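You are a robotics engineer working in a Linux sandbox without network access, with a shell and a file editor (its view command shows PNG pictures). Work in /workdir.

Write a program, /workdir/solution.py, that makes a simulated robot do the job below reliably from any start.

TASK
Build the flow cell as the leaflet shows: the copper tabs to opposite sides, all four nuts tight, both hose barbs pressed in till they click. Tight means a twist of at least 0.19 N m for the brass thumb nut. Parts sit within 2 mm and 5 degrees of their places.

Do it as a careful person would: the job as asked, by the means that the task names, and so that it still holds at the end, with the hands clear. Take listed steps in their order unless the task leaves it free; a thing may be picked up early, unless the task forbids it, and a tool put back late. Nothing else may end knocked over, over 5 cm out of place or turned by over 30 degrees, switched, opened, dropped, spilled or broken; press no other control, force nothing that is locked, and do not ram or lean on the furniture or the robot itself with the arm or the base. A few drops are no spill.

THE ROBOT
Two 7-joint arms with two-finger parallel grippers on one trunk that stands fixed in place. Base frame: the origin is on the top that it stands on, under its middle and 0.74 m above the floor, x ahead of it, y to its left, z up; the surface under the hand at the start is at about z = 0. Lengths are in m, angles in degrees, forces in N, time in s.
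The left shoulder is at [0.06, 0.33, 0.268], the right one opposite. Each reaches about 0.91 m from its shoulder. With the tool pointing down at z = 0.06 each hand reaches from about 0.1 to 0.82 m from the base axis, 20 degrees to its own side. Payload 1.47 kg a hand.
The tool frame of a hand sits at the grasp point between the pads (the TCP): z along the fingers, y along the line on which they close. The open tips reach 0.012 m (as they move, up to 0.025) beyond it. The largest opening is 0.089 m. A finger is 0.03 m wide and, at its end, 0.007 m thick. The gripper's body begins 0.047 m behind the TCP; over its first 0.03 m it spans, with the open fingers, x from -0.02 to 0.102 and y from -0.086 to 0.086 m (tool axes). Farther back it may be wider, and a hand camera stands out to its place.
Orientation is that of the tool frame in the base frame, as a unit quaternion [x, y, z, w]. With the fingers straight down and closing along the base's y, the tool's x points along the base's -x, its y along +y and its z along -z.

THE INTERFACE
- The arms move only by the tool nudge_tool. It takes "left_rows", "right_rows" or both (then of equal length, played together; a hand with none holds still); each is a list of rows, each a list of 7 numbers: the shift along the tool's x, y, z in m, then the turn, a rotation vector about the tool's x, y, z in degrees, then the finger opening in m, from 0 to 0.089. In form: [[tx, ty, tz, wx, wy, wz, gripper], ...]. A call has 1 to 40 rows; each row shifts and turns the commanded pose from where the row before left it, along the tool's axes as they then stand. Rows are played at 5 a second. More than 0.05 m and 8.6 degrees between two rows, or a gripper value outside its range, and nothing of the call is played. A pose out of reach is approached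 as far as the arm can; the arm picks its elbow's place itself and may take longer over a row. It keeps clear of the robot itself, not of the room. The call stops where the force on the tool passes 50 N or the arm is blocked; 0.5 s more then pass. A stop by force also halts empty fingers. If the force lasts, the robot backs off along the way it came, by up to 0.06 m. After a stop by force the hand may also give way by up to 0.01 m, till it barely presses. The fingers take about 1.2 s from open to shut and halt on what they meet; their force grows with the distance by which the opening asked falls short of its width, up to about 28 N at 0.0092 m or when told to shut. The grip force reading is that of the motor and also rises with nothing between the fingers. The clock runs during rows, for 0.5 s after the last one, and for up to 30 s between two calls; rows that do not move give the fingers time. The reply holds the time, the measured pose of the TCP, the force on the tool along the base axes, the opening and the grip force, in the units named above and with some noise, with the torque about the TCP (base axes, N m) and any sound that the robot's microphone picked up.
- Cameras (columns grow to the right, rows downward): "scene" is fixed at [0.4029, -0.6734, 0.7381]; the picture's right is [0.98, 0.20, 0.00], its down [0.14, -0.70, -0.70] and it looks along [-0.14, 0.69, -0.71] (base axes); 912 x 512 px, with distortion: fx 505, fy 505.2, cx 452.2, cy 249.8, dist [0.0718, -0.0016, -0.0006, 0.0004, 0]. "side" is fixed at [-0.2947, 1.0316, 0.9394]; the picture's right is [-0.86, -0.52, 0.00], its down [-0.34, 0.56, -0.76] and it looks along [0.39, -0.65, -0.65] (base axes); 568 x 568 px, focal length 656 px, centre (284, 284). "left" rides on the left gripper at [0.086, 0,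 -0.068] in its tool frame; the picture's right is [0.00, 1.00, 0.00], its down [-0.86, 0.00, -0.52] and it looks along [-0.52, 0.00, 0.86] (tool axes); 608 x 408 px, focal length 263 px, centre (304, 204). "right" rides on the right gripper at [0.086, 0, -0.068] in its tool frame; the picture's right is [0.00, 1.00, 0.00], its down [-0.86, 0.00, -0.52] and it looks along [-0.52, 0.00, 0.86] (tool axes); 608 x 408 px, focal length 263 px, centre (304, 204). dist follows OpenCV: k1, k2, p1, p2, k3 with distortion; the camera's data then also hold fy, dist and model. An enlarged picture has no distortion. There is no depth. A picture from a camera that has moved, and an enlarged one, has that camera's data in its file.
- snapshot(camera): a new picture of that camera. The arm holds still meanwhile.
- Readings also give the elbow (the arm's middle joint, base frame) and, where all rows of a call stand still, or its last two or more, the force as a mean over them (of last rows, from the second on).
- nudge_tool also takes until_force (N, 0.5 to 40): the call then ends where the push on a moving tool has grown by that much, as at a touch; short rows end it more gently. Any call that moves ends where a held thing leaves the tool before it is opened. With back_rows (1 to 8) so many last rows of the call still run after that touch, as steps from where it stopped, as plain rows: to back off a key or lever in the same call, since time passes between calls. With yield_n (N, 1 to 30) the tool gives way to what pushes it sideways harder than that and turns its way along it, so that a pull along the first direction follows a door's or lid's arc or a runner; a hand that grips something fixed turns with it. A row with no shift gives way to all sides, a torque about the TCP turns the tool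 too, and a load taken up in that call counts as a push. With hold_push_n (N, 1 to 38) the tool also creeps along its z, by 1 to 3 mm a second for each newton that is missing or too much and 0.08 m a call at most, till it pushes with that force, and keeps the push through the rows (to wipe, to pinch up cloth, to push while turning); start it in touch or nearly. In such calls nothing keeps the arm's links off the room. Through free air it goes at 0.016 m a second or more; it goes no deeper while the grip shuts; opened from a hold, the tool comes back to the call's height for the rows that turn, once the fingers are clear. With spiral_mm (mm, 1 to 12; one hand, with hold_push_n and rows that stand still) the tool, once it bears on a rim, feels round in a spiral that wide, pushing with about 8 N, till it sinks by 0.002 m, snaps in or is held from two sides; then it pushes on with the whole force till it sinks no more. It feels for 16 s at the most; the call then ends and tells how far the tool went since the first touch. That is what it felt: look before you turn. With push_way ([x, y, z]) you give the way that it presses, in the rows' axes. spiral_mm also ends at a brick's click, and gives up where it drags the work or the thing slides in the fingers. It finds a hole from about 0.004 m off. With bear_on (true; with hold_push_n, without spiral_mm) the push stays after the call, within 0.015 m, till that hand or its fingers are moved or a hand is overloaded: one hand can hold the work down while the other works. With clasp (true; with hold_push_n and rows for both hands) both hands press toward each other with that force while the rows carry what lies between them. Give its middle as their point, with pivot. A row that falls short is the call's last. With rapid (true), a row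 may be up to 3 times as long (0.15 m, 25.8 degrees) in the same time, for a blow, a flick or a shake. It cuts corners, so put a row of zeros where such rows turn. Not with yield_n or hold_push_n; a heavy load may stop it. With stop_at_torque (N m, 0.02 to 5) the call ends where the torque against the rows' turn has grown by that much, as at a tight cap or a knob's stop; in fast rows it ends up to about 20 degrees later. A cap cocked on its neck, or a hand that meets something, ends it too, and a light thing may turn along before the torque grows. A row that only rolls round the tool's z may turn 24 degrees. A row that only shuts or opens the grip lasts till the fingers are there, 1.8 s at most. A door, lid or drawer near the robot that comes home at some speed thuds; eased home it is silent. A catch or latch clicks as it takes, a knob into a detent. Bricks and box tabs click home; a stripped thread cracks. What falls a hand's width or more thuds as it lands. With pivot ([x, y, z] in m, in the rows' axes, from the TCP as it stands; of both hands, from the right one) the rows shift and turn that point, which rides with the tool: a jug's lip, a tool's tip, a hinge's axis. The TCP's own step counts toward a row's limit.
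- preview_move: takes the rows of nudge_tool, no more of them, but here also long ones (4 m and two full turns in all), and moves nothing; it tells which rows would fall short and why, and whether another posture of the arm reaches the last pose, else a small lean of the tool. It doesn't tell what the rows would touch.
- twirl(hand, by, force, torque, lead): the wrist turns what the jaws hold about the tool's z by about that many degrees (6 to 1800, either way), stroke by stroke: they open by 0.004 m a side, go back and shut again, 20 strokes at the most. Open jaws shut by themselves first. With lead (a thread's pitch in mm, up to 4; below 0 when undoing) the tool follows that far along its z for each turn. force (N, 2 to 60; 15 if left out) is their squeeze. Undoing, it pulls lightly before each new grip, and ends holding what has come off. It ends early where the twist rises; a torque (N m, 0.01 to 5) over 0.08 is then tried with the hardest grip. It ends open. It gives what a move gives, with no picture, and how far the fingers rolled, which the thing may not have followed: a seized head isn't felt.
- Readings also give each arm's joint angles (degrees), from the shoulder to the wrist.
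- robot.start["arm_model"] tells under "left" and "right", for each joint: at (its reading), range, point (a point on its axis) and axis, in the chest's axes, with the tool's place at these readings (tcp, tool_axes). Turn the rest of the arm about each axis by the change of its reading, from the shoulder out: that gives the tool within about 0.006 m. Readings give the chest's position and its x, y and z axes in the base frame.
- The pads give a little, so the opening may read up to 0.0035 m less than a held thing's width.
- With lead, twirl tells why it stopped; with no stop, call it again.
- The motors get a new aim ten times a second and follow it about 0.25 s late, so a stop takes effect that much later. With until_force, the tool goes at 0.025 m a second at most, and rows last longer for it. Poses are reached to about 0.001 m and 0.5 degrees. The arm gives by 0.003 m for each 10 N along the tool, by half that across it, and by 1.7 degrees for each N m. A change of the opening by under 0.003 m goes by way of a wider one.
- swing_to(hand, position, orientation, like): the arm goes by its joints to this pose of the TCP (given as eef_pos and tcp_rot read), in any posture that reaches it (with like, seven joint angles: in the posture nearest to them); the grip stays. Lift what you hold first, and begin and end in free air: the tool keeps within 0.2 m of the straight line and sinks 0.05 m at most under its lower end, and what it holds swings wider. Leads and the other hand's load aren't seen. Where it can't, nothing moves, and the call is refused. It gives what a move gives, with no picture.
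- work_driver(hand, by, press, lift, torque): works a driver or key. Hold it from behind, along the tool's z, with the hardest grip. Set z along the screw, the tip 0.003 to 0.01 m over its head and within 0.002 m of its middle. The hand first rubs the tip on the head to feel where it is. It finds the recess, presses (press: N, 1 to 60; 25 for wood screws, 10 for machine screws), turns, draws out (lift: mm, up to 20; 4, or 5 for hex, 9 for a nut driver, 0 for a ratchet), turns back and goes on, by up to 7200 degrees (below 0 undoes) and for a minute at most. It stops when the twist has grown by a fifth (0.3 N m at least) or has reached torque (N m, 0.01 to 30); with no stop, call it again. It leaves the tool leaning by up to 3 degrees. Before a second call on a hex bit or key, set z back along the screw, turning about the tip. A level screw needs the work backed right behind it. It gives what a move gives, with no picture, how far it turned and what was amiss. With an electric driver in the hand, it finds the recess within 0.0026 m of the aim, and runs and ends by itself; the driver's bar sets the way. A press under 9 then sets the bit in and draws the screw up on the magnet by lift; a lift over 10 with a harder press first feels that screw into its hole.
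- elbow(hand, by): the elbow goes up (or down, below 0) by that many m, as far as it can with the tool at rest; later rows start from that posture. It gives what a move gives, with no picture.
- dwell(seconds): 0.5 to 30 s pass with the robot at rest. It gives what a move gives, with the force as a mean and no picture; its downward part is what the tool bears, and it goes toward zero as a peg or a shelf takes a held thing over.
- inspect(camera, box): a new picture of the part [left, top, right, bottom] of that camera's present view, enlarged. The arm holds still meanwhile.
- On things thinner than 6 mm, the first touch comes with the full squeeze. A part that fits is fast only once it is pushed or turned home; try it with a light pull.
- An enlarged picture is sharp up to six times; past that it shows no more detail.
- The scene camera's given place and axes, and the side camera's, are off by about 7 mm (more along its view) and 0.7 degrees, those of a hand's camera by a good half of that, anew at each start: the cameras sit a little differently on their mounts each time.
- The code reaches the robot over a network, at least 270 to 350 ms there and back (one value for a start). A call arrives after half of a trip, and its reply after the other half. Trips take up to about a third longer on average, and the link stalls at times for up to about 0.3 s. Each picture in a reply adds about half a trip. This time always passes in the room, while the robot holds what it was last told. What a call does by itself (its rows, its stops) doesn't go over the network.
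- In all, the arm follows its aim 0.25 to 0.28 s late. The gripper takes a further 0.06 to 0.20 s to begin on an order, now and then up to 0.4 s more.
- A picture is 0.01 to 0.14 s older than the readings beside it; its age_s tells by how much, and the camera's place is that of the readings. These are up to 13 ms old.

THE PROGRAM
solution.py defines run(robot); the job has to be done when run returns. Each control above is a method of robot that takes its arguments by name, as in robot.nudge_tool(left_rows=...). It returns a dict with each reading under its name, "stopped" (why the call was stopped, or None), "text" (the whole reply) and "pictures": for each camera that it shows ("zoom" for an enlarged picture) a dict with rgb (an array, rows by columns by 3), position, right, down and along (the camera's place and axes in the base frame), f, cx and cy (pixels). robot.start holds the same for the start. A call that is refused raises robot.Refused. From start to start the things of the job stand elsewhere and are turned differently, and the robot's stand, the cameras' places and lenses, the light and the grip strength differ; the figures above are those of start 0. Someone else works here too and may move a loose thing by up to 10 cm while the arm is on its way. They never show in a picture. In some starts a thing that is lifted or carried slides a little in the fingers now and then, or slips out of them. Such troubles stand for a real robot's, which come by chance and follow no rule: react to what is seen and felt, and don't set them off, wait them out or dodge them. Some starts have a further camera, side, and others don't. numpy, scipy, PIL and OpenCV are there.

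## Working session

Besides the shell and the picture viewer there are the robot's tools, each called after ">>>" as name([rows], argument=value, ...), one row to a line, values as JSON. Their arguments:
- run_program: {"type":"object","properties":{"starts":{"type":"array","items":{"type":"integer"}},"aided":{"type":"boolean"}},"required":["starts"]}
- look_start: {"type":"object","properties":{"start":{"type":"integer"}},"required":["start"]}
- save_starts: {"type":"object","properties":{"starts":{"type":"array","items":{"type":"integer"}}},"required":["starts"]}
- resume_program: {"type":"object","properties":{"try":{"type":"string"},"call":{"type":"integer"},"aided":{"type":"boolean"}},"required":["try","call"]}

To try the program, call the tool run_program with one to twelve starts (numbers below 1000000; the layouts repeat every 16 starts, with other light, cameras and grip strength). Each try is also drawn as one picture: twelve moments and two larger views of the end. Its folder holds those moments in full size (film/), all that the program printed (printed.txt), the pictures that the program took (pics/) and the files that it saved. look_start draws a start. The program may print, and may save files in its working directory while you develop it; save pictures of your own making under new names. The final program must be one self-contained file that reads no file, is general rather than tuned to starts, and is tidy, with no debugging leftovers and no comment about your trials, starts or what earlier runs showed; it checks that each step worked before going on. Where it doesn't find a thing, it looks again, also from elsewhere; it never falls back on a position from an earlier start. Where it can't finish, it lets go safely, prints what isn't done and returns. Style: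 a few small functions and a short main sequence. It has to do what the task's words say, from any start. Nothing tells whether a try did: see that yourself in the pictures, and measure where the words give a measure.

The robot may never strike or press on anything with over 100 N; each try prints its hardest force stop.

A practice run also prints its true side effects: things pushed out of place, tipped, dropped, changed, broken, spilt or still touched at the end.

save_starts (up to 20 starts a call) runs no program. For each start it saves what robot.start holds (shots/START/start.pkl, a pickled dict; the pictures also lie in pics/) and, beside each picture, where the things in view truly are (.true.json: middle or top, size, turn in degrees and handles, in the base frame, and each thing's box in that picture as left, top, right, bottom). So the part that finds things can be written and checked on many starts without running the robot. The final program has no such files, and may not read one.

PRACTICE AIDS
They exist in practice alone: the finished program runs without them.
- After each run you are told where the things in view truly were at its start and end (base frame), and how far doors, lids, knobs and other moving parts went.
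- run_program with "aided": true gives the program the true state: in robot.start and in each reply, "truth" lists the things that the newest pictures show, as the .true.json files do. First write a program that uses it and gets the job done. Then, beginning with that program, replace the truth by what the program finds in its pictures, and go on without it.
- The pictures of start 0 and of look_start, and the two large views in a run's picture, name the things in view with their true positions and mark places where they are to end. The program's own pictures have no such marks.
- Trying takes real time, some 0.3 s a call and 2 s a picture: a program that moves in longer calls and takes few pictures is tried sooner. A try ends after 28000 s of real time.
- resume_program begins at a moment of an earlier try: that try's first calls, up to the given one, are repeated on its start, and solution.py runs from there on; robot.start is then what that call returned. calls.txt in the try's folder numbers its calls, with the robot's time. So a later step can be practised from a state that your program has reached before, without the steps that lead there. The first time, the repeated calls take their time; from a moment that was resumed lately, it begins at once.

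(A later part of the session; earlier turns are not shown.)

```bash
cd /workdir && cat src/a_geometry.py src/b_vision.py
```

```text
"""Builds the flow cell of the leaflet: nine plates, four washers, four nuts, two hose barbs.

Both hand cameras are calibrated on the cell's base. Every part is found by colour, measured by
fitting its outline to close pictures, measured again in the hand, put in by touch and checked.
"""
from contextlib import suppress
from functools import cached_property, lru_cache
from itertools import product

import cv2
import numpy as np
from scipy.spatial.transform import Rotation


class Trouble(Exception):
    """A step did not work out."""


class Astray(Trouble):
    """The base is not where it was."""


# ---------------------------------------------------------------- shapes and poses

X, Y, Z = np.eye(3)


def mm(*rows):
    """Rounded prisms: x, y, half length, half width, corner radius, bottom, top."""
    return np.array(rows, float).reshape(-1, 7) / 1000


def disc(radius, bottom, top, x=0, y=0):
    return x, y, radius, radius, radius, bottom, top


def sheet(thickness):
    return 0, 0, 44, 26, 3, 0, thickness


def pin_holes(thickness):
    return [disc(2.9, 0, thickness, *pin) for pin in PINS]


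PINS = [(35.2, 0), (-35.2, 0)]
STUDS = [(52.4, 33.2), (-52.4, -33.2), (52.4, -33.2), (-52.4, 33.2)]
PORTS = [(17, 0), (-17, 0)]
SOLIDS = {
    'base': mm((0, 0, 74.8, 54.4, 0, 0, 15.6), (0, 0, 44, 26, 0, 15.6, 19),
               *[disc(2.4, 19, 69, *pin) for pin in PINS], *[disc(3, 15.6, 94.5, *stud) for stud in STUDS]),
    'collector': mm(sheet(3), (59, 0, 15, 10, 0, 0, 3)),
    'graphite': mm(sheet(12)),
    'gasket': mm(sheet(2.5)),
    'membrane': mm(sheet(4)),
    'insulator': mm(sheet(5)),
    'end plate': mm((0, 0, 65, 45, 6, 0, 12), (0, 0, 30, 17, 3, 12, 26)),
    'washer': mm(disc(8, 0, 8)),
    'nut': mm(disc(12.8, 0, 13)),
    'barb': mm(disc(7, 9, 21), disc(2.6, 0, 9), disc(3.6, 21, 30.6), disc(2.6, 30.6, 34.5)),
}
HOLES = {
    'collector': mm(*pin_holes(3), disc(2, 0, 3, 65)),
    'graphite': mm(*pin_holes(12)),
    'gasket': mm(*pin_holes(2.5), (0, 0, 25, 17, 0, 0, 2.5)),
    'membrane': mm(*pin_holes(4), (0, 0, 23, 15, 0, 3.5, 4)),
    'insulator': mm(*pin_holes(5)),
    'end plate': mm(*pin_holes(12), *[disc(3.7, 0, 12, *stud) for stud in STUDS], *[disc(2.7, 12, 26, *port) for port in PORTS]),
    'washer': mm(disc(3.4, 0, 8)),
    'nut': mm(disc(3.3, 0, 13)),
}
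ROUND = ('washer', 'nut', 'barb')


def unit(v):
    return v / np.maximum(np.linalg.norm(v, axis=-1, keepdims=True), 1e-12)


def rot(axis, degrees):
    """Rotation matrices about the x, y or z axis."""
    angle = np.radians(np.asarray(degrees, float))
    i = 'xyz'.index(axis)
    j, k = (i + 1) % 3, (i + 2) % 3
    R = np.zeros(angle.shape + (3, 3))
    R[..., i, i] = 1
    R[..., j, j] = R[..., k, k] = np.cos(angle)
    R[..., k, j], R[..., j, k] = np.sin(angle), -np.sin(angle)
    return R


def turned(vector):
    return Rotation.from_rotvec(vector).as_matrix()


def turn_of(R):
    return Rotation.from_matrix(R).as_rotvec()


class Pose:
    """A frame: its origin p and its axes, the columns of R."""

    def __init__(self, p=(0, 0, 0), R=np.eye(3)):
        self.p, self.R = np.array(p, float), np.array(R, float)

    def __matmul__(self, other):
        return Pose(self.out(other.p), self.R @ other.R)

    def __add__(self, shift):
        return Pose(self.p + shift, self.R)

    def inverse(self):
        return Pose(-self.p @ self.R, self.R.T)

    def out(self, points):
        return np.asarray(points) @ self.R.T + self.p

    def into(self, points):
        return (points - self.p) @ self.R

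    def nudged(self, twist):
        return Pose(self.p + twist[:3], turned(twist[3:]) @ self.R)

    @property
    def yaw(self):
        return np.degrees(np.arctan2(self.R[1, 0], self.R[0, 0]))

    @property
    def tilt(self):
        return np.degrees(np.arccos(min(1, abs(self.R[2, 2]))))


def apart(a, b):
    """The level distance of two poses."""
    return np.linalg.norm((a.p - b.p)[:2])


def distance(prisms, points):
    """The signed distance from points to the nearest of some prisms."""
    x, y, a, b, r, bottom, top = prisms.T
    u, v = np.abs(points[..., :1] - x) - a + r, np.abs(points[..., 1:2] - y) - b + r
    side = np.hypot(np.maximum(u, 0), np.maximum(v, 0)) + np.minimum(np.maximum(u, v), 0) - r
    rise = np.maximum(bottom - points[..., 2:], points[..., 2:] - top)
    return (np.hypot(np.maximum(side, 0), np.maximum(rise, 0)) + np.minimum(np.maximum(side, rise), 0)).min(-1)


def corners(prisms):
    return np.array([(x + i * a, y + j * b, z) for x, y, a, b, _, *ends in prisms
                     for i, j, z in product((1, -1), (1, -1), ends)])


@lru_cache(None)
def rim(prism):
    """Points round a prism's outline with their outward normals."""
    x, y, a, b, r = prism[:5]
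    points, normals = [], []
    for k, (sx, sy) in enumerate(((1, 1), (-1, 1), (-1, -1), (1, -1))):
        corner = np.array([x + sx * (a - r), y + sy * (b - r), 0])
        for angle in 90 * (k + np.linspace(0, 1, 2 * int(3 + r * 300) + 1)[1::2]) if r else ():
            normals.append(rot('z', angle) @ X)
            points.append(corner + r * normals[-1])
        normal, length = rot('z', 90 * k + 90) @ X, 2 * ((a, b)[k % 2] - r)
        for s in np.linspace(0, length, 2 * int(length / .0025) + 1)[1::2]:
            normals.append(normal)
            points.append(corner + r * normal + s * np.cross(Z, normal))
    return np.array(points), np.array(normals)


@lru_cache(None)
def cloud(kind):
    """Points all over a shape."""
    points = []
    for prism in SOLIDS[kind]:
        outline, centre = rim(tuple(prism))[0][::2], prism[:2] @ [X, Y]
        points += [outline + height * Z for height in np.arange(prism[6], prism[5] - 1e-6, -.012)]
        points += [centre + (outline - centre) * s + prism[6] * Z for s in np.arange(0, 1, .007 / prism[3])]
    return np.concatenate(points)


def middle(kind):
    return SOLIDS[kind][:, 6].max() / 2 * Z


def levelled(pose):
    """A pose set level, if it is nearly so."""
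    return Pose(pose.p, rot('z', pose.yaw)) if pose.R[2, 2] > .996 else pose


# ---------------------------------------------------------------- pictures

class Lens:
    """What is known of a hand's camera: how it really sits, and the bench top's tint in it."""

    def __init__(self):
        self.error, self.tint = Pose(), np.zeros(2)


class View:
    """A picture of a hand's camera, with the finger frames that may hide things in it."""

    def __init__(self, picture, lens, fingers=()):
        axes = Rotation.from_matrix(np.c_[picture['right'], picture['down'], picture['along']]).as_matrix()
        self.told, self.lens, self.fingers = Pose(picture['position'], axes), lens, fingers
        self.f, self.centre = picture['f'], np.array([picture['cx'], picture['cy']]) - .5
        self.rgb = picture['rgb']

    @property
    def camera(self):
        return self.told @ self.lens.error

    def project(self, points):
        q = self.camera.into(points)
        return self.f * q[..., :2] / np.maximum(q[..., 2:], 1e-3) + self.centre

    def inside(self, uv, margin=2):
        return np.all((uv > margin) & (uv < np.array(self.rgb.shape[1::-1]) - 1 - margin), -1)

    @cached_property
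    def shades(self):
        return cv2.GaussianBlur(np.log(self.rgb.astype(np.float32) + 25), (0, 0), .7)

    @cached_property
    def colours(self):
        """Red over green, green over blue and brightness, as logarithms."""
        light = np.log(cv2.GaussianBlur(self.rgb.astype(np.float32), (0, 0), .5) + 8)
        return np.dstack([-np.diff(light), light.max(2)])

    @cached_property
    def tones(self):
        """The colours against that of the bench top."""
        seen = self.bench_samples()
        seen = seen[np.argsort(np.linalg.norm(seen[:, :2] - self.lens.tint, axis=1))[:len(seen) // 3]]
        return self.colours - np.float32([*self.lens.tint, np.median(seen[:, 2])])

    @cached_property
    def unmasked(self):
        """Where the picture shows something other than the gripper."""
        mask = np.ones(self.rgb.shape[:2], np.float32)
        mask[int(.92 * len(mask)):] = 0
        for frame, prisms in self.fingers:
            for prism in prisms:
                outline = self.project(frame.out(corners(prism[None] + mm((0, 0, 3, 3, 0, -3, 3)))))
                cv2.fillConvexPoly(mask, cv2.convexHull(outline.astype(np.int32)), 0)
        return mask

    def trust(self, points):
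        """How well a grid of points shows: near, in the open, and neither in the glare nor at a graze."""
        uv, ray = self.project(points), self.camera.p - points
        reach = np.linalg.norm(ray, axis=-1)
        slant = np.interp(np.degrees(np.arccos(ray[..., 2] / reach)), (24, 41, 55, 62), (.03, 1, 1, 0))
        return self.inside(uv) * sample(self.unmasked, uv) * slant / reach

    def bench_samples(self):
        points = level((.3, self.camera.p[1]), (.25, .5), .005)
        return sample(self.colours, self.project(points))[self.trust(points) > .5]


def level(middle, half, step):
    """A grid of points on the bench top."""
    x, y = (np.arange(m - h, m + h, step) for m, h in zip(middle, half))
    return np.stack(np.meshgrid(x, y, [0], indexing='ij'), -1)[:, :, 0]


def sample(image, uv):
    uv = uv.astype(np.float32)
    return cv2.remap(image, uv[..., 0], uv[..., 1], cv2.INTER_LINEAR, borderMode=cv2.BORDER_REPLICATE)


def contour(kind, eye):
    """The edges of a shape as seen from eye: points, tangents, outward normals, and if they are skyline."""
    edges = []
    for prism in SOLIDS[kind]:
        points, normals = rim(tuple(prism))
        tangents, faces = np.cross(Z, normals), np.sum((eye - points) * normals, 1) > 0
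        edges += [(points + prism[6] * Z, tangents, normals, ~faces),
                  (points[faces] + prism[5] * Z, tangents[faces], normals[faces], faces[faces])]
        heights = np.linspace(prism[5], prism[6], 2 * int((prism[6] - prism[5]) / .002) + 1)[1::2, None] * Z
        for i in np.flatnonzero(faces != np.roll(faces, 1)) if prism[4] == prism[2] else ():
            normal, ones = unit(normals[i] + normals[i - 1]), np.ones((len(heights), 1))
            edges.append((prism[:2] @ [X, Y] + prism[4] * normal + heights, ones * Z, ones * normal, ones[:, 0] > 0))
    for prism in HOLES.get(kind, ()):
        points, normals = rim(tuple(prism))
        edges.append((points + prism[6] * Z, np.cross(Z, normals), -normals, np.zeros(len(points), bool)))
    return [np.concatenate(column) for column in zip(*edges)]


def hidden(points, eye, prisms):
    """Which points lie behind some prisms."""
    steps = np.r_[.001, .002:.02:.002, .02:.11:.004][:, None]
    return distance(prisms, points[:, None] + unit(eye - points)[:, None] * steps).min(1) < -.0002


def visible_edges(kind, pose, view, covers=()):
    """The edges of a thing that a view shows, in the thing's frame."""
    eye = view.camera.p
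    edges = contour(kind, pose.into(eye))
    world = pose.out(edges[0])
    seen = view.inside(view.project(world)) & ~hidden(edges[0], pose.into(eye), SOLIDS[kind])
    for frame, prisms in (*view.fingers, *covers):
        seen &= ~hidden(frame.into(world), frame.into(eye), prisms)
    return [column[seen] for column in edges]


def edge_offsets(view, image, pose, edges, reach):
    """How far (m) the picture's edges lie from the given ones, their strength, and how a shift shows."""
    points = pose.out(edges[0])
    uv, q = view.project(points), view.camera.into(points)
    across = unit(view.project(pose.out(edges[0] + 1e-4 * edges[1])) - uv)[:, ::-1] * [1, -1]
    across *= np.sign(np.sum((view.project(pose.out(edges[0] + 1e-4 * edges[2])) - uv) * across, 1))[:, None]
    pixel = q[:, 2] / view.f
    span = max(reach / np.median(pixel), 1.5)
    steps = np.arange(-np.ceil(span) - 2, np.ceil(span) + 3)
    profile = sample(image, uv[:, None] + across[:, None] * steps[:, None])
    slope = profile[:, :-2] - profile[:, 2:]
    slope = np.linalg.norm(slope, axis=2) if image.ndim == 3 else np.maximum(slope, 0)
    before, middle, after = slope[:, :-2], slope[:, 1:-1], slope[:, 2:]
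    peaks = np.sqrt(middle) * (middle > before) * (middle >= after) * np.exp(-.7 * (steps[2:-2] / span) ** 2)
    best = np.arange(len(uv)), peaks.argmax(1)
    fine = .5 * (after - before)[best] / np.maximum((2 * middle - before - after)[best], 1e-6)
    strength = np.where(peaks[best] > 0, middle[best], 0)
    pull = np.c_[across, -np.sum(across * q[:, :2], 1) / q[:, 2]]
    return (steps[2:-2][best[1]] + np.clip(fine, -1, 1)) * pixel, strength, pull, pixel


FREE = np.array([.05, .05, .05, .5, .5, .5])
FLAT = np.array([.05, .05, 1e-5, 1e-5, 1e-5, .5])
FINE = (.002, .0015, .001, .001, .0006, .0006, .0005)


def fit(kind, pose, views, give=FREE, reaches=FINE, images=None, covers=(), lens=None):
    """Fits a shape's edges to views; gives its pose and the share of edges that were met.

    give tells how far each of the six freedoms may stray. With images, the skyline is fitted to
    these likeness maps instead. With lens, the error of that camera's mount is fitted too.
    """
    start, share = pose, 0
    shown = images or [view.shades for view in views]
    edges = [visible_edges(kind, pose, view, covers) for view in views]
    edges = [[column[e[3]] for column in e] if images else e for e in edges]
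    prior = 1 / np.r_[give, np.repeat((.005, .01) if lens else (1e-6, 1e-6), 3)] ** 2
    for reach in reaches:
        rows = []
        for view, image, edge in zip(views, shown, edges):
            if len(edge[0]):
                offset, strength, pull, pixel = edge_offsets(view, image, pose, edge, reach)
                points, camera = pose.out(edge[0]), view.camera
                push = pull @ camera.R.T
                rows.append(np.c_[offset, strength, pixel, push, np.cross(points - pose.p, push),
                                  -pull, -np.cross(camera.into(points), pull)])
        if not rows:
            return pose, 0
        offset, strength, pixel, jacobian = np.split(np.concatenate(rows), [1, 2, 3], 1)
        offset, strength, pixel = offset[:, 0], strength[:, 0], pixel[:, 0]
        error = lens.error if lens else Pose()
        drift = np.r_[pose.p - start.p, turn_of(pose.R @ start.R.T), error.p, turn_of(error.R)]
        step = np.zeros(12)
        for scale in (reach, reach / 2, reach / 4, reach / 4):
            scale = np.maximum(scale, .5 * pixel)
            weight = np.minimum(strength / .15, 1) / (1 + ((offset - jacobian @ step) / scale) ** 2) ** 2 / (3 * scale) ** 2
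            weighted = jacobian.T * weight
            step = np.linalg.solve(weighted @ jacobian + np.diag(prior), weighted @ offset - prior * drift)
        pose = pose.nudged(step[:6])
        if lens:
            lens.error = lens.error @ Pose(step[6:9], turned(step[9:]))
        share = np.mean((np.abs(offset) < np.maximum(.0004, pixel)) & (strength > .06))
    return pose, share
```

```bash
cd /workdir && cat src/c_finding.py src/d_arm.py
```

```text
# ---------------------------------------------------------------- finding things by colour

CELL = .0025
DARK, WHITE = ((-.1, .06), (-.12, .04), (-3, -.7)), ((0, .08), (-.02, .08), (.35, 2))
COLOURS = {'collector': ((.35, .62), (.38, .6), (-.8, 1)), 'gasket': ((.7, 1.1), (.05, .3), (-.5, 1)),
           'membrane': ((.1, .33), (.75, 1.4), (-.3, 1)), 'nut': ((.1, .33), (.75, 1.4), (-.7, 1)),
           'end plate': ((-.8, -.5), (-.65, -.45), (-.7, 1)), 'graphite': DARK, 'washer': DARK, 'barb': DARK,
           'insulator': WHITE, 'base': WHITE,
           'rack': ((-.45, -.2), (-.36, -.15), (-1, .3)), 'bench': ((0, 0), (0, 0), (-.25, .15))}
SECTIONS = {'base': .018, 'graphite': .01, 'end plate': .01, 'washer': .005, 'nut': .008, 'barb': .015}
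WINDOWS = {'gasket': (.025, .017), 'membrane': (.023, .015), 'end plate': (.03, .017)}


def likeness(view, *kinds):
    """How much each pixel looks like one of some kinds of things, from 0 to 1."""
    likes = []
    for kind in kinds:
        low, high = np.float32(COLOURS[kind]).T
        slack = np.float32([.05, .05, .2] if kind == 'bench' else [.1, .15, .25])
        likes.append(np.exp(-np.sum((np.maximum(np.maximum(low - view.tones, view.tones - high), 0) / slack) ** 2, -1)))
    return np.max(likes, 0)


def overlay(views, points, *kinds):
    """The likeness of a grid of points, as all views together have it."""
    trust = np.array([view.trust(points) for view in views])
    likes = [sample(likeness(view, *kinds), view.project(points)) for view in views]
    return np.float32(np.sum(trust * likes, 0) / (trust.sum(0) + .01))


@lru_cache(None)
def template(kind, yaw):
    """A filter that answers to the cross section of a part."""
    steps, height = CELL * np.arange(-36, 37), SECTIONS.get(kind, .002)
    points = np.stack(np.meshgrid(steps, steps, [height], indexing='ij'), -1)[:, :, 0] @ rot('z', yaw)
    gap = distance(SOLIDS[kind][(SOLIDS[kind][:, 5] < height) & (height < SOLIDS[kind][:, 6])], points)
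    window = np.all(np.abs(points[..., :2]) < WINDOWS.get(kind, 0), -1)
    solid, ring = (gap < 0) & ~window, (gap > .005) & (gap < .013) | window
    return np.float32(solid / solid.sum() - 1.5 * ring / ring.sum())


def spot(kind, views, grid, heights=(0, .013)):
    """The places of a kind of thing on a part of the bench, the likeliest first, each with its score."""
    tried, scores, found = [], [], []
    for height in heights:
        likes, factor = overlay(views, grid + (height + SECTIONS.get(kind, .002)) * Z, kind), 1
        if COLOURS[kind] is DARK and kind in ROUND:
            stem = cv2.dilate(overlay(views, grid + (height + .03) * Z, kind), np.ones((3, 3)))
            factor = .5 + stem if kind == 'barb' else 1 - stem * (len(views) > 1)
        for yaw in range(0, 1 if kind in ROUND else 360 if kind == 'collector' else 180, 6):
            tried.append(Pose(height * Z, rot('z', yaw)))
            scores.append(cv2.filter2D(likes, -1, template(kind, yaw)) * factor)
    best, which = np.max(scores, 0), np.argmax(scores, 0)
    if kind in (*ROUND, 'base') and max(heights) < .02:
        best *= 1 - np.minimum(4 * cv2.blur(overlay(views, grid, 'rack', 'end plate'), (25, 25) if kind in ROUND else (51, 51)), .7)
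    while best.max() > .12 and len(found) < 40:
        at = np.unravel_index(best.argmax(), best.shape)
        found.append((best[at], tried[which[at]] + grid[at]))
        best[np.linalg.norm(grid - grid[at], axis=2) < (.02 if kind in ROUND else .05)] = 0
    return found


def polish(kind, pose, views, covers, tries, give=FREE):
    """Fits a shape's edges, beginning again near the best pose so far till nearly all of them are met."""
    best, chance, size = (pose, 0), np.random.default_rng(0), np.abs(cloud(kind)).max()
    spread = np.minimum(give, (.002 if kind in ROUND else .006) * np.repeat((1, 1 / size), 3))
    for attempt in range(tries):
        twist = chance.normal(size=6) * chance.integers(2, size=6) * spread * (attempt > 0)
        pose = fit(kind, best[0].nudged(twist), views, give, (.004, .003, .003, .002), covers=covers)[0]
        best = max(best, fit(kind, pose, views, give, covers=covers), key=share_of)
        if best[1] > (.7 if kind in (*ROUND, 'base') else .8):
            break
    return best


def share_of(fitted):
    return fitted[1]


def estimate(kind, rough, wide, close, covers):
    """Fits a part's pose, first to its colour, then to its edges; a round one may also lean or lie."""
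    maps, found = [likeness(view, kind) for view in wide], [polish(kind, rough, close, covers, 1)]
    leans = [rot('z', yaw) @ rot('y', tilt) for tilt in (35, 90) for yaw in range(0, 360, 45)]
    for lean in [np.eye(3)] + leans * (kind in ROUND):
        if found[-1][1] < .7:
            pose = rough @ Pose(middle(kind) - lean @ middle(kind), lean)
            give = FREE if len(found) > 1 or kind not in ROUND else FREE * [1, 1, 1, .01, .01, .01]
            pose = fit(kind, pose, wide, give, (.012, .01, .008, .006, .004, .003, .003), maps, covers)[0]
            found.append(polish(kind, fit(kind, pose, close, give, (.003, .003, .002), covers=covers)[0], close, covers, 1))
    pose, share = polish(kind, max(found, key=share_of)[0], close, covers, 80)
    return righted(kind, pose), share


def righted(kind, pose):
    """Of the poses in which a shape looks the same, the one with its top up and, if it is round, its y axis level."""
    if pose.R[2, 2] < 0 and kind not in ('barb', 'end plate'):
        pose = pose @ Pose(2 * middle(kind), rot('x', 180))
    if kind in ROUND:
        x, y, z = pose.R[:, 2]
        pose = Pose(pose.p, rot('z', np.degrees(np.arctan2(y, x))) @ rot('y', np.degrees(np.arctan2(np.hypot(x, y), z))))
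    return levelled(pose)


def bulky(views, grid):
    """How high the big things round the work may stand: they rise steeply from the bench top that shows."""
    floor = cv2.blur(overlay(views, grid, 'bench', 'rack', 'end plate', 'gasket', 'collector', 'membrane'), (3, 3)) > .45
    labels = cv2.connectedComponents(np.uint8(floor), connectivity=4)[1]
    depth = CELL * cv2.distanceTransform(np.uint8(labels != np.bincount(labels[floor]).argmax()), cv2.DIST_L2, 5)
    near = CELL * cv2.distanceTransform(np.uint8(depth < .064), cv2.DIST_L2, 5) < .09
    return np.minimum(2.4 * depth, .28) * near


def clutter(views, kind, pose):
    """Low things round a part on the bench top: where no view shows that top."""
    grid = level(pose.p[:2], (.08, .08), CELL) + .005 * Z
    clear = np.max([sample(likeness(view, 'bench'), view.project(grid)) * (view.trust(grid) > .1) for view in views], 0)
    points = grid[(clear < .45) & (pose.out(middle(kind))[2] < middle(kind)[2] + .007)] + .005 * Z
    return points[distance(SOLIDS[kind], pose.into(points)) > .007]
# ---------------------------------------------------------------- arms

UPPER_ARM, FOREARM, WRIST = np.array([(.0525, 0, .293), (.3425, 0, .0775), (.076, 0, -.247)])
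OPEN = .089


def down(yaw, lean=0):
    """The tool pointing down, its camera looking toward yaw, leaning about the line on which it closes."""
    return rot('z', yaw) @ np.diag([-1., 1, -1]) @ rot('y', lean)


def wrap(degrees):
    return (degrees + 180) % 360 - 180


def tip(width):
    """How far the finger tips reach beyond the TCP."""
    return np.sqrt(.055 ** 2 - (width / 2 - .009) ** 2) - .03


def fingers(width):
    """The fingers as prisms in the tool frame."""
    half, end = 500 * width, 1000 * tip(width)
    parts = ((3.5, 3.5, end - 10, end), (5.5, 5.5, end - 26, end - 10), (12, 14, -47, end - 26))
    return mm(*[(0, side * (half + y), 15, b, 0, low, high) for side in (1, -1) for y, b, low, high in parts])


def gripper(width):
    """The fingers, the gripper's body, the camera and the wrist."""
    return np.r_[fingers(width), mm((0, 0, 20, 86, 0, -80, -47), (85, 0, 17, 47, 0, -100, -50),
                                    (30, 0, 68, 45, 20, -140, -72), disc(45, -290, -140))]


def inverse_kinematics(pose):
    """The postures of a right arm with its shoulder at the origin that reach a pose, and their elbows."""
    roll = np.tile(np.arange(-174, 175, 3.), 2)
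    side = np.repeat([1, -1], len(roll) // 2)
    hand = pose.R @ np.diag([1., -1, -1]) @ rot('z', roll)
    wrist, axis = pose.p - hand @ WRIST, hand[:, :, 1]
    a, b = np.linalg.norm(UPPER_ARM), np.linalg.norm(FOREARM)
    with np.errstate(invalid='ignore'):
        bend = np.arccos((np.sum(wrist ** 2, 1) - a * a - b * b) / (2 * a * b))
        bend = 90 + np.degrees(bend - np.arctan2(*UPPER_ARM[::-2]) + np.arctan2(*FOREARM[::-2]))
        span = rot('y', 90 - bend) @ UPPER_ARM + FOREARM
        flat = wrist - axis * np.sum(wrist * axis, 1)[:, None]
        cosine = span[:, :1] / np.linalg.norm(flat, axis=1)[:, None]
        along = unit(flat) * cosine + np.cross(axis, unit(flat)) * side[:, None] * np.sqrt(1 - cosine ** 2)
        up = (wrist - along * span[:, :1]) / span[:, 2:]
        fore = np.stack([along, np.cross(up, along), up], -1)
        upper, M = fore @ rot('y', 90 - bend), fore.transpose(0, 2, 1) @ hand
        angles = np.degrees([np.arctan2(upper[:, 1, 2], upper[:, 0, 2]), np.arccos(np.clip(upper[:, 2, 2], -1, 1)),
                             np.arctan2(upper[:, 2, 1], -upper[:, 2, 0]), np.radians(bend),
                             np.arctan2(M[:, 2, 1], M[:, 1, 1]), np.arctan2(M[:, 0, 2], M[:, 0, 0]) + np.pi / 2,
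                             np.radians(roll)]).T
        angles = np.r_[angles, angles * [1, -1, 1, 1, 1, 1, 1] + [180, 0, 180, 0, 0, 0, 0]]
        return wrap(angles), np.tile(upper @ UPPER_ARM, (2, 1))


class Hand:
    """One arm with its gripper and its camera."""

    def __init__(self, robot, name):
        self.robot, self.name, self.lens = robot, name, Lens()
        model, self.picture = robot.start['arm_model'][name], robot.start['pictures'][name]
        self.shoulder = np.add(robot.start['chest position'], model['point'][0])
        self.limits = np.array(model['range']).T
        self.side = 1 if name == 'left' else -1
        self.read(robot.start)
        self.aim, self.grip, self.clicked = self.pose, min(self.width, OPEN), False
        self.mount = self.pose.inverse() @ View(self.picture, self.lens).told

    def read(self, reply):
        own = {key.split('_', 1)[1]: value for key, value in reply.items() if key.startswith(self.name + '_')}
        self.pose = Pose(own['eef_pos'], Rotation.from_quat(own['tcp_rot']).as_matrix())
        self.joints, self.elbow = np.array(own['joint angles']), np.array(own['elbow'])
        self.width, self.force = own['gripper_width'], np.array(own['ft_force'])

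    def call(self, control, aim=None, **arguments):
        """Uses a control that moves the arm, and keeps track of the pose that the arm was told."""
        try:
            reply = getattr(self.robot, control)(**arguments)
        except self.robot.Refused as refusal:
            raise Trouble(f'{control} was refused: {refusal}')
        self.read(reply)
        self.clicked = 'snap' in str(reply.get('heard'))
        if aim is None or reply['stopped']:
            aim = self.pose
        self.aim = aim.nudged(.35 * np.r_[self.pose.p - aim.p, turn_of(self.pose.R @ aim.R.T)])
        return reply

    def postures(self, pose):
        """The postures that reach a pose, the easiest first, and how awkward they are."""
        angles, elbows = inverse_kinematics(pose + -self.shoulder)
        angles[:, ::2] *= -self.side
        with np.errstate(invalid='ignore'):
            margins = np.minimum(angles - self.limits[0], self.limits[1] - angles)
            fine = (margins.min(1) > 3) & (angles[:, 3] < 154) & (elbows[:, 2] > -.02)
        angles, margins, elbows = angles[fine], margins[fine], elbows[fine]
        cost = np.sum(np.maximum(1 - margins / 25, 0) ** 2, 1) * 3 + (.3 - elbows[:, 2]) * 3
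        cost += np.abs(angles[:, 4]) / 90 + np.abs(angles[:, 2]) / 200
        return angles[np.argsort(cost)], np.sort(cost)

    def strain(self, *poses):
        """How awkward the hardest of some poses is."""
        return max(min(self.postures(pose)[1], default=np.inf) for pose in poses)

    def rows(self, path, step, turn=8.5):
        """The rows that lead along a path, each with the pose that it ends in."""
        rows, at = [], self.aim
        for goal in path:
            shift, angle = goal.p - at.p, turn_of(at.R.T @ goal.R)
            count = int(max(np.linalg.norm(shift) / step, np.degrees(np.linalg.norm(angle)) / turn) + 1)
            for _ in range(count):
                row = [*(shift @ at.R / count).tolist(), *np.degrees(angle / count).tolist(), self.grip]
                at = Pose(at.p + shift / count, at.R @ turned(angle / count))
                rows.append((row, at))
        return rows

    def hindrance(self, *path):
        """What keeps the arm from getting along a path from where it stands, if anything."""
        text = self.robot.preview_move(**{self.name + '_rows': [row for row, _ in self.rows(path, 1, 170)]})['text']
        note('preview', text[:400]) if 'every row is in reach' not in text else None  #D
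        return None if 'every row is in reach' in text else text

    def move(self, *path, step=.045, **options):
        """Goes straight from pose to pose; tells why it stopped, if it did."""
        rows = self.rows([*path, path[-1]], step)
        for first in range(0, len(rows), 40):
            batch, poses = zip(*rows[first:first + 40])
            reply = self.call('nudge_tool', poses[-1], **{self.name + '_rows': list(batch)}, **options)
            if reply['stopped']:
                return reply['stopped']

    def shift(self, *path, step=.045):
        """A move through free air, which nothing should stop."""
        stopped = self.move(*path, step=step)
        if stopped:
            raise Trouble(f'the {self.name} hand was {stopped}')

        self.grip = float(np.clip(opening, 0, OPEN))
        self.call('nudge_tool', self.aim, **{self.name + '_rows': [[0] * 6 + [self.grip]] * 2})

    def swing(self, pose, posture):
        """Changes the arm's posture on the way to a pose, in stages so that the tool strays little."""
        joints, route = self.joints, self.route(pose)
        stages = int(np.abs(posture - joints).max() / 70) + 1
        for stage in range(1, stages + 1):
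            goal = route[(len(route) - 1) * stage // stages]
            like = joints + (posture - joints) * stage / stages
            self.call('swing_to', goal, hand=self.name, position=goal.p.tolist(), like=like.tolist(),
                      orientation=Rotation.from_matrix(goal.R).as_quat().tolist())

    def bearing(self, pose):
        return np.degrees(np.arctan2(*(pose.p - self.shoulder)[1::-1]))

    def route(self, goal):
        """A way to goal: round the arm's column, the wrist turning the way that it has room."""
        start = self.aim
        sweep = self.bearing(goal) - self.bearing(start)
        spin = wrap(goal.yaw - start.yaw) + np.array([0, 360, -360])
        spin = spin[np.argmin(np.abs(self.joints[6] + self.side * (spin - sweep)))]
        lean = turn_of(start.R.T @ rot('z', -spin) @ goal.R)
        least = min(.27, apart(start, Pose(self.shoulder)), apart(goal, Pose(self.shoulder)))
        path = []
        for s in np.linspace(0, 1, 2 + int(max(apart(start, goal) / .04, np.hypot(spin, np.degrees(np.linalg.norm(lean))) / 8))):
            p = start.p * (1 - s) + goal.p * s
            out = (p - self.shoulder) * [1, 1, 0]
            p += unit(out) * max(least - np.linalg.norm(out), 0)
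            path.append(Pose(p, rot('z', spin * s) @ start.R @ turned(lean * s)))
        return path

    def tucked(self, pose):
        """A pose drawn up and in toward the arm's column, where the arm has room to swing."""
        out = (pose.p - self.shoulder) * [1, 1, 0]
        return Pose(self.shoulder + unit(out) * np.clip(np.linalg.norm(out), .23, .34) - .02 * Z, pose.R)

    def facing(self, target, yaw, slant, reach):
        """The tool pose whose camera sees target toward yaw, slant degrees from straight down."""
        R = down(yaw, np.degrees(np.arccos(self.mount.R[2, 2])) - slant)
        return Pose(target - R @ self.mount.out(reach * Z), R)

    def look(self, points=None):
        """Takes a picture, enlarged round some points if they are given."""
        if points is None:
            picture = self.robot.snapshot(camera=self.name)['pictures'][self.name]
        else:
            frame = View(self.picture, self.lens)
            frame.told = self.pose @ self.mount
            uv, size = frame.project(points), np.array(frame.rgb.shape[1::-1])
            half = size / 2 * np.clip(np.max((np.ptp(uv, axis=0) + 30) / size), 1 / 5, 1)
            middle = np.clip((uv.min(0) + uv.max(0)) / 2, half, size - half)
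            box = np.r_[middle - half, middle + half].tolist()
            picture = self.robot.inspect(camera=self.name, box=box)['pictures']['zoom']
        return View(picture, self.lens, [(self.pose, fingers(self.width))])
```

```bash
cd /workdir && cat src/e_bench.py src/g_main.py
```

```text
# ---------------------------------------------------------------- what is known of the bench

GRIPS = {'collector': (.052, -.002), 'graphite': (.052, .004), 'gasket': (.052, -.002),
         'membrane': (.052, -.0015), 'insulator': (.052, -.001), 'end plate': (.034, .0135),
         'washer': (.016, .001), 'nut': (.0256, .0075), 'barb': (.014, .011)}
PLAY = .01
WHOLE_BENCH = level((.36, .05), (.42, 1), CELL)


class Thing:
    """A part, with the low things round it that the fingers should avoid, and the grips on it that failed."""

    def __init__(self, kind, pose):
        self.kind, self.pose, self.snags, self.failures = kind, pose, np.zeros((0, 3)), []

    @property
    def middle(self):
        return self.pose.out(middle(self.kind))

    @property
    def cloud(self):
        return self.pose.out(cloud(self.kind))

    def coincides(self, pose):
        return apart(self.pose, pose) < (.015 if self.kind in ROUND else .04)

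    def gap(self, points):
        """How far points are from it, seen from above."""
        return np.linalg.norm(self.cloud[:, :2] - points[..., None, :2], axis=-1).min(-1)


def grasp(kind, spin, lean=0, slide=0):
    """The tool's pose in the frame of a part that it holds."""
    width, height = GRIPS[kind]
    R = down(spin, lean)
    pad = np.array([-.01 * np.sign(np.round(R[2, 0], 3)), 0, tip(width)])
    return Pose([slide, 0, height + .005 * abs(R[2, 0])] - R @ pad, R)


def backed(pose, by):
    return pose @ Pose(-by * Z)


def clearance(pose, prisms, points):
    """How far some prisms that ride on the tool stay from points."""
    near = points[np.linalg.norm((points - pose.p)[:, :2], axis=1) < .26]
    return distance(prisms, pose.into(near)).min(initial=.15)


def by_cost(items):
    return sorted(items, key=lambda item: item[0])


class Bench:
    """The hands, the things round them, and the ways between these."""

    def __init__(self, robot):
        self.hands, self.able, self.busy = [Hand(robot, 'left'), Hand(robot, 'right')], [], None
        self.base, self.built, self.loose, self.absent, self.wanted = None, [], [], [], []
        self.tall = self.vacant = np.zeros((0, 3))
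        self.load, self.held, self.surveys, self.wall = None, None, 0, np.inf

    def obstacles(self, but=None):
        things = [thing for thing in (self.base, *self.built, *self.loose) if thing and thing is not but]
        return np.concatenate([self.tall, *[thing.cloud for thing in things]])

    def covers(self, near=None):
        """What stands on the base and may hide things; for a part, the base and its neighbours too."""
        things = self.built + ([self.base, *self.loose] if near else [])
        return [(thing.pose, SOLIDS[thing.kind]) for thing in things
                if not near or thing is not near and apart(thing.pose, near.pose) < .15]

    def move_base(self, pose):
        before, pose = self.base.pose.inverse(), Pose(pose.p * [1, 1, 0], rot('z', pose.yaw))
        for thing in self.built:
            thing.pose = pose @ before @ thing.pose
        self.base.pose = pose

    def plausible(self, kind, pose, but=None):
        """If a thing may lie somewhere: not in a place that something else is known to take."""
        others = [thing for thing in (self.base, *self.built, *self.loose) if thing and thing is not but]
        for thing in others:
            if thing in self.loose and thing.kind == kind and thing.coincides(pose):
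                return False
            if thing.kind == 'base':
                in_the_way = pose.p[2] < .012
            else:
                in_the_way = kind in ROUND and (thing in self.loose or thing.kind in ROUND) and thing.middle[2] > pose.p[2] - .007
            if in_the_way and thing.gap(pose.p) < .007:
                return False
        return np.linalg.norm(self.tall[:, :2] - pose.p[:2], axis=1).min(initial=1) > .01

    def park(self, hand):
        bearing = 65 * hand.side
        self.travel(hand, Pose(hand.shoulder + rot('z', bearing) @ [.32, 0, .08], down(bearing + 180)), alone=False)

    def way(self, hand, goal):
        """A route to goal that keeps off the wall and goes over what stands on the bench; a load is carried low."""
        points, body, route = self.obstacles(self.load), gripper(hand.width), hand.route(goal)
        if self.load:
            load = 1000 * self.held.out(corners(SOLIDS[self.load.kind]))
            body = np.r_[body, mm(disc(np.hypot(*load.T[:2]).max() + 10, -47, load[:, 2].max()))]
        for i, pose in enumerate(route[1:-1], 1):
            pose += (min(0, self.wall - .02 - pose.out(corners(body))[:, 0].max()), 0, (.08 - pose.p[2]) * bool(self.load))
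            while pose.p[2] < .36 and clearance(pose, body, points) < .015:
                pose += .01 * Z
            route[i] = pose
        heights = np.pad([pose.p[2] for pose in route], 1)
        return [Pose([*pose.p[:2], heights[i:i + 3].max()], pose.R) for i, pose in enumerate(route)] + [goal]

    def travel(self, hand, goal, *then, alone=True):
        """Takes a hand through free air to goal, in a posture from which it can go on to further poses."""
        if alone and self.busy is not hand:
            self.park(self.hands[hand is self.hands[0]])
            self.busy = hand
        if hand.elbow[2] < .42:
            hand.call('elbow', hand.aim, hand=hand.name, by=.2)
        postures = hand.postures((goal, *then)[-1])[0]
        others = [posture for posture in postures if np.abs(posture - postures[0]).max() > 90]
        twisted = not self.load and len(postures) > 0 and bool(abs(hand.joints[4]) > 100 > abs(postures[0][4]))
        for posture in [None][twisted:] + list(postures[:1]) + others[:1]:
            if posture is not None:
                hand.shift(*self.way(hand, hand.tucked(hand.aim)))
                with suppress(Trouble):
                    hand.swing(hand.tucked(goal), posture)
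            route = self.way(hand, goal)
            hindrance = hand.hindrance(route[0], *route[-2:0:-4][::-1], goal, *then)
            if not hindrance:
                return hand.shift(*route)
            if 'no clear posture' in hindrance:
                break
        raise Trouble(f'the {hand.name} hand finds no way')

    def free(self, hand, pose, width, points, gap):
        """If the gripper has room at a pose."""
        shape = gripper(width)
        posts = [(arm.shoulder, .068 if arm is hand else .14) for arm in self.hands] + [(.268 * Z, .05)]
        body = pose.out(corners(shape[6:]))
        return (all(clearance(pose, shape, top + np.arange(-.26, .08, .02)[:, None] * Z) > room for top, room in posts)
                and body[:, 2].min() > .015 and body[:, 0].max() < self.wall - .01 and clearance(pose, shape, points) > gap)

    def viewpoint(self, hand, target, slant, reach, taken=(), aside=0):
        """A handy tool pose for a look at target, if it can be from another side than those taken."""
        points, found = self.obstacles(), []
        screens = points[(points[:, 2] > target[2] + .025) & (np.linalg.norm(points - target, axis=1) < reach)]
        for yaw in range(0, 360, 20):
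            pose = hand.facing(target + rot('z', yaw) @ Y * aside, yaw, slant, reach)
            cost = hand.strain(pose)
            if cost < 3 and self.free(hand, pose, OPEN, points, .02):
                off_line = np.linalg.norm(np.cross(screens - target, unit((pose @ hand.mount).p - target)), axis=1)
                cost += 2 * (off_line.min(initial=1) < .02) + abs(wrap(pose.yaw - hand.pose.yaw)) / 200
                found.append((cost - min([70] + [abs(wrap(pose.yaw - other.yaw)) for other in taken]) / 15, pose))
        if not found:
            raise Trouble(f'the {hand.name} hand has no place to look from')
        return by_cost(found)[0][1]

    def deliveries(self, hand, thing, held, target, spins=()):
        """The poses that a held part can be given at target, the handiest first, with their cost."""
        points, width, found = self.obstacles(thing), GRIPS[thing.kind][0] + .006, []
        points = points[points[:, 2] > target.p[2] + .004]
        for spin in spins or range(0, 360, 20 if thing.kind in ROUND else 360 if thing.kind == 'collector' else 180):
            pose = target @ Pose(R=rot('z', spin))
            tool = pose @ held.inverse()
            strain = hand.strain(tool, tool + .07 * Z)
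            if strain < 4 and self.free(hand, tool + .002 * Z, width, points, .001):
                found.append((strain + 100 * max(.006 - clearance(tool, gripper(width), points), 0), pose))
        return by_cost(found)

    def plan(self, thing, target):
        """The best way to take a thing up: the hand, and its tool's pose in the thing's frame."""
        kind, points, width, found = thing.kind, self.obstacles(thing), GRIPS[thing.kind][0] + PLAY, [(np.inf, None, None)]
        spins = range(0, 360, 15 if kind in ROUND else 180)
        slides = (0, .012, -.012, .024, -.024) if SOLIDS[kind][0, 2] == .044 else (0,)
        for lean, hand in product((0, 15, -15, 30, -30, 45, -45), self.able):
            if by_cost(found)[0][0] < abs(lean) / 10:
                break
            delivery = {}
            for spin, slide in product(spins, slides):
                hold = grasp(kind, spin, lean, slide)
                tool = thing.pose @ hold
                cost = abs(lean) / 10 + 60 * abs(slide) + (tool.tilt / 40) ** 2 + .4 * (hand is not self.busy)
                cost += sum(2 * (other is hand and np.linalg.norm(turn_of(R.T @ tool.R)) < .5) for other, R in thing.failures)
                cost += hand.strain(tool, backed(tool, .07))
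                if cost > 20 or tool.R[2, 2] > -.5 or not self.free(hand, tool, width, points, -.002):
                    continue
                key = kind in ROUND or (spin, slide)
                if key not in delivery:
                    ways = self.deliveries(hand, thing, hold.inverse(), target) if target else [(0, None)]
                    delivery[key] = ways[0][0] if ways else 5
                gap = clearance(tool, gripper(width), np.r_[points, thing.snags])
                found.append((cost + delivery[key] + 150 * max(.008 - gap, 0) + 2 * (gap < 0), hand, hold))
        return by_cost(found)[0][1:]
# ---------------------------------------------------------------- the job

def seat(height, place=(0, 0), yaw=0):
    return Pose(np.array([*place, height]) / 1000, rot('z', yaw))


PLATES = [('collector', seat(19), .069), ('graphite', seat(22), .069), ('gasket', seat(34), .069),
          ('membrane', seat(36.5), .069), ('gasket', seat(40.5), .069), ('graphite', seat(43), .069),
          ('collector', seat(55, yaw=180), .069), ('insulator', seat(58), .069), ('end plate', seat(63), .0945)]
WASHERS = [('washer', seat(75, stud), .0945) for stud in STUDS]
NUTS = [('nut', seat(88.6, stud), .0945) for stud in STUDS]
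BARBS = [('barb', seat(80.5, port), .089) for port in PORTS]
SNUG, TIGHT = .05, .25


def prepare(bench):
    """Finds the base and the parts, and takes the graphite plates off what they may cover."""
    list_parts(bench, find_base(bench))
    plates = [thing for thing in bench.loose if thing.kind == 'graphite']
    if any([persist(bench, 'uncovering the parts', uncover, plate) for plate in plates]):
        list_parts(bench, survey(bench))


def tighten(bench):
    """Runs the nuts down, then tightens them crosswise till none turns any more."""
    nuts = [thing for thing in bench.built if thing.kind == 'nut']
    for torque in (SNUG, TIGHT, TIGHT, TIGHT):
        if max([persist(bench, 'turning a nut', screw, nut, torque) for nut in nuts]) < 45 and torque == TIGHT:
            break


def put_in(bench, parts):
    for part in parts:
        persist(bench, f'putting in the {part[0]}', install, *part)


def run(robot):
    robot = Logged(robot)  #D
    bench, tight = Bench(robot), False
    bench.wanted = [kind for kind, _, _ in PLATES + WASHERS + NUTS + BARBS]
    try:
        prepare(bench)
        put_in(bench, PLATES + WASHERS + NUTS)
        tighten(bench)
        tight = True
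        put_in(bench, BARBS)
        print('The flow cell is built.')
    except Trouble as trouble:
        print(f'Stopped: {trouble}. Not put in: {", ".join(bench.wanted)}.' + ' The nuts are not tight.' * (not tight))
    for hand in bench.hands:
        with suppress(Trouble):
            bench.park(hand)
```

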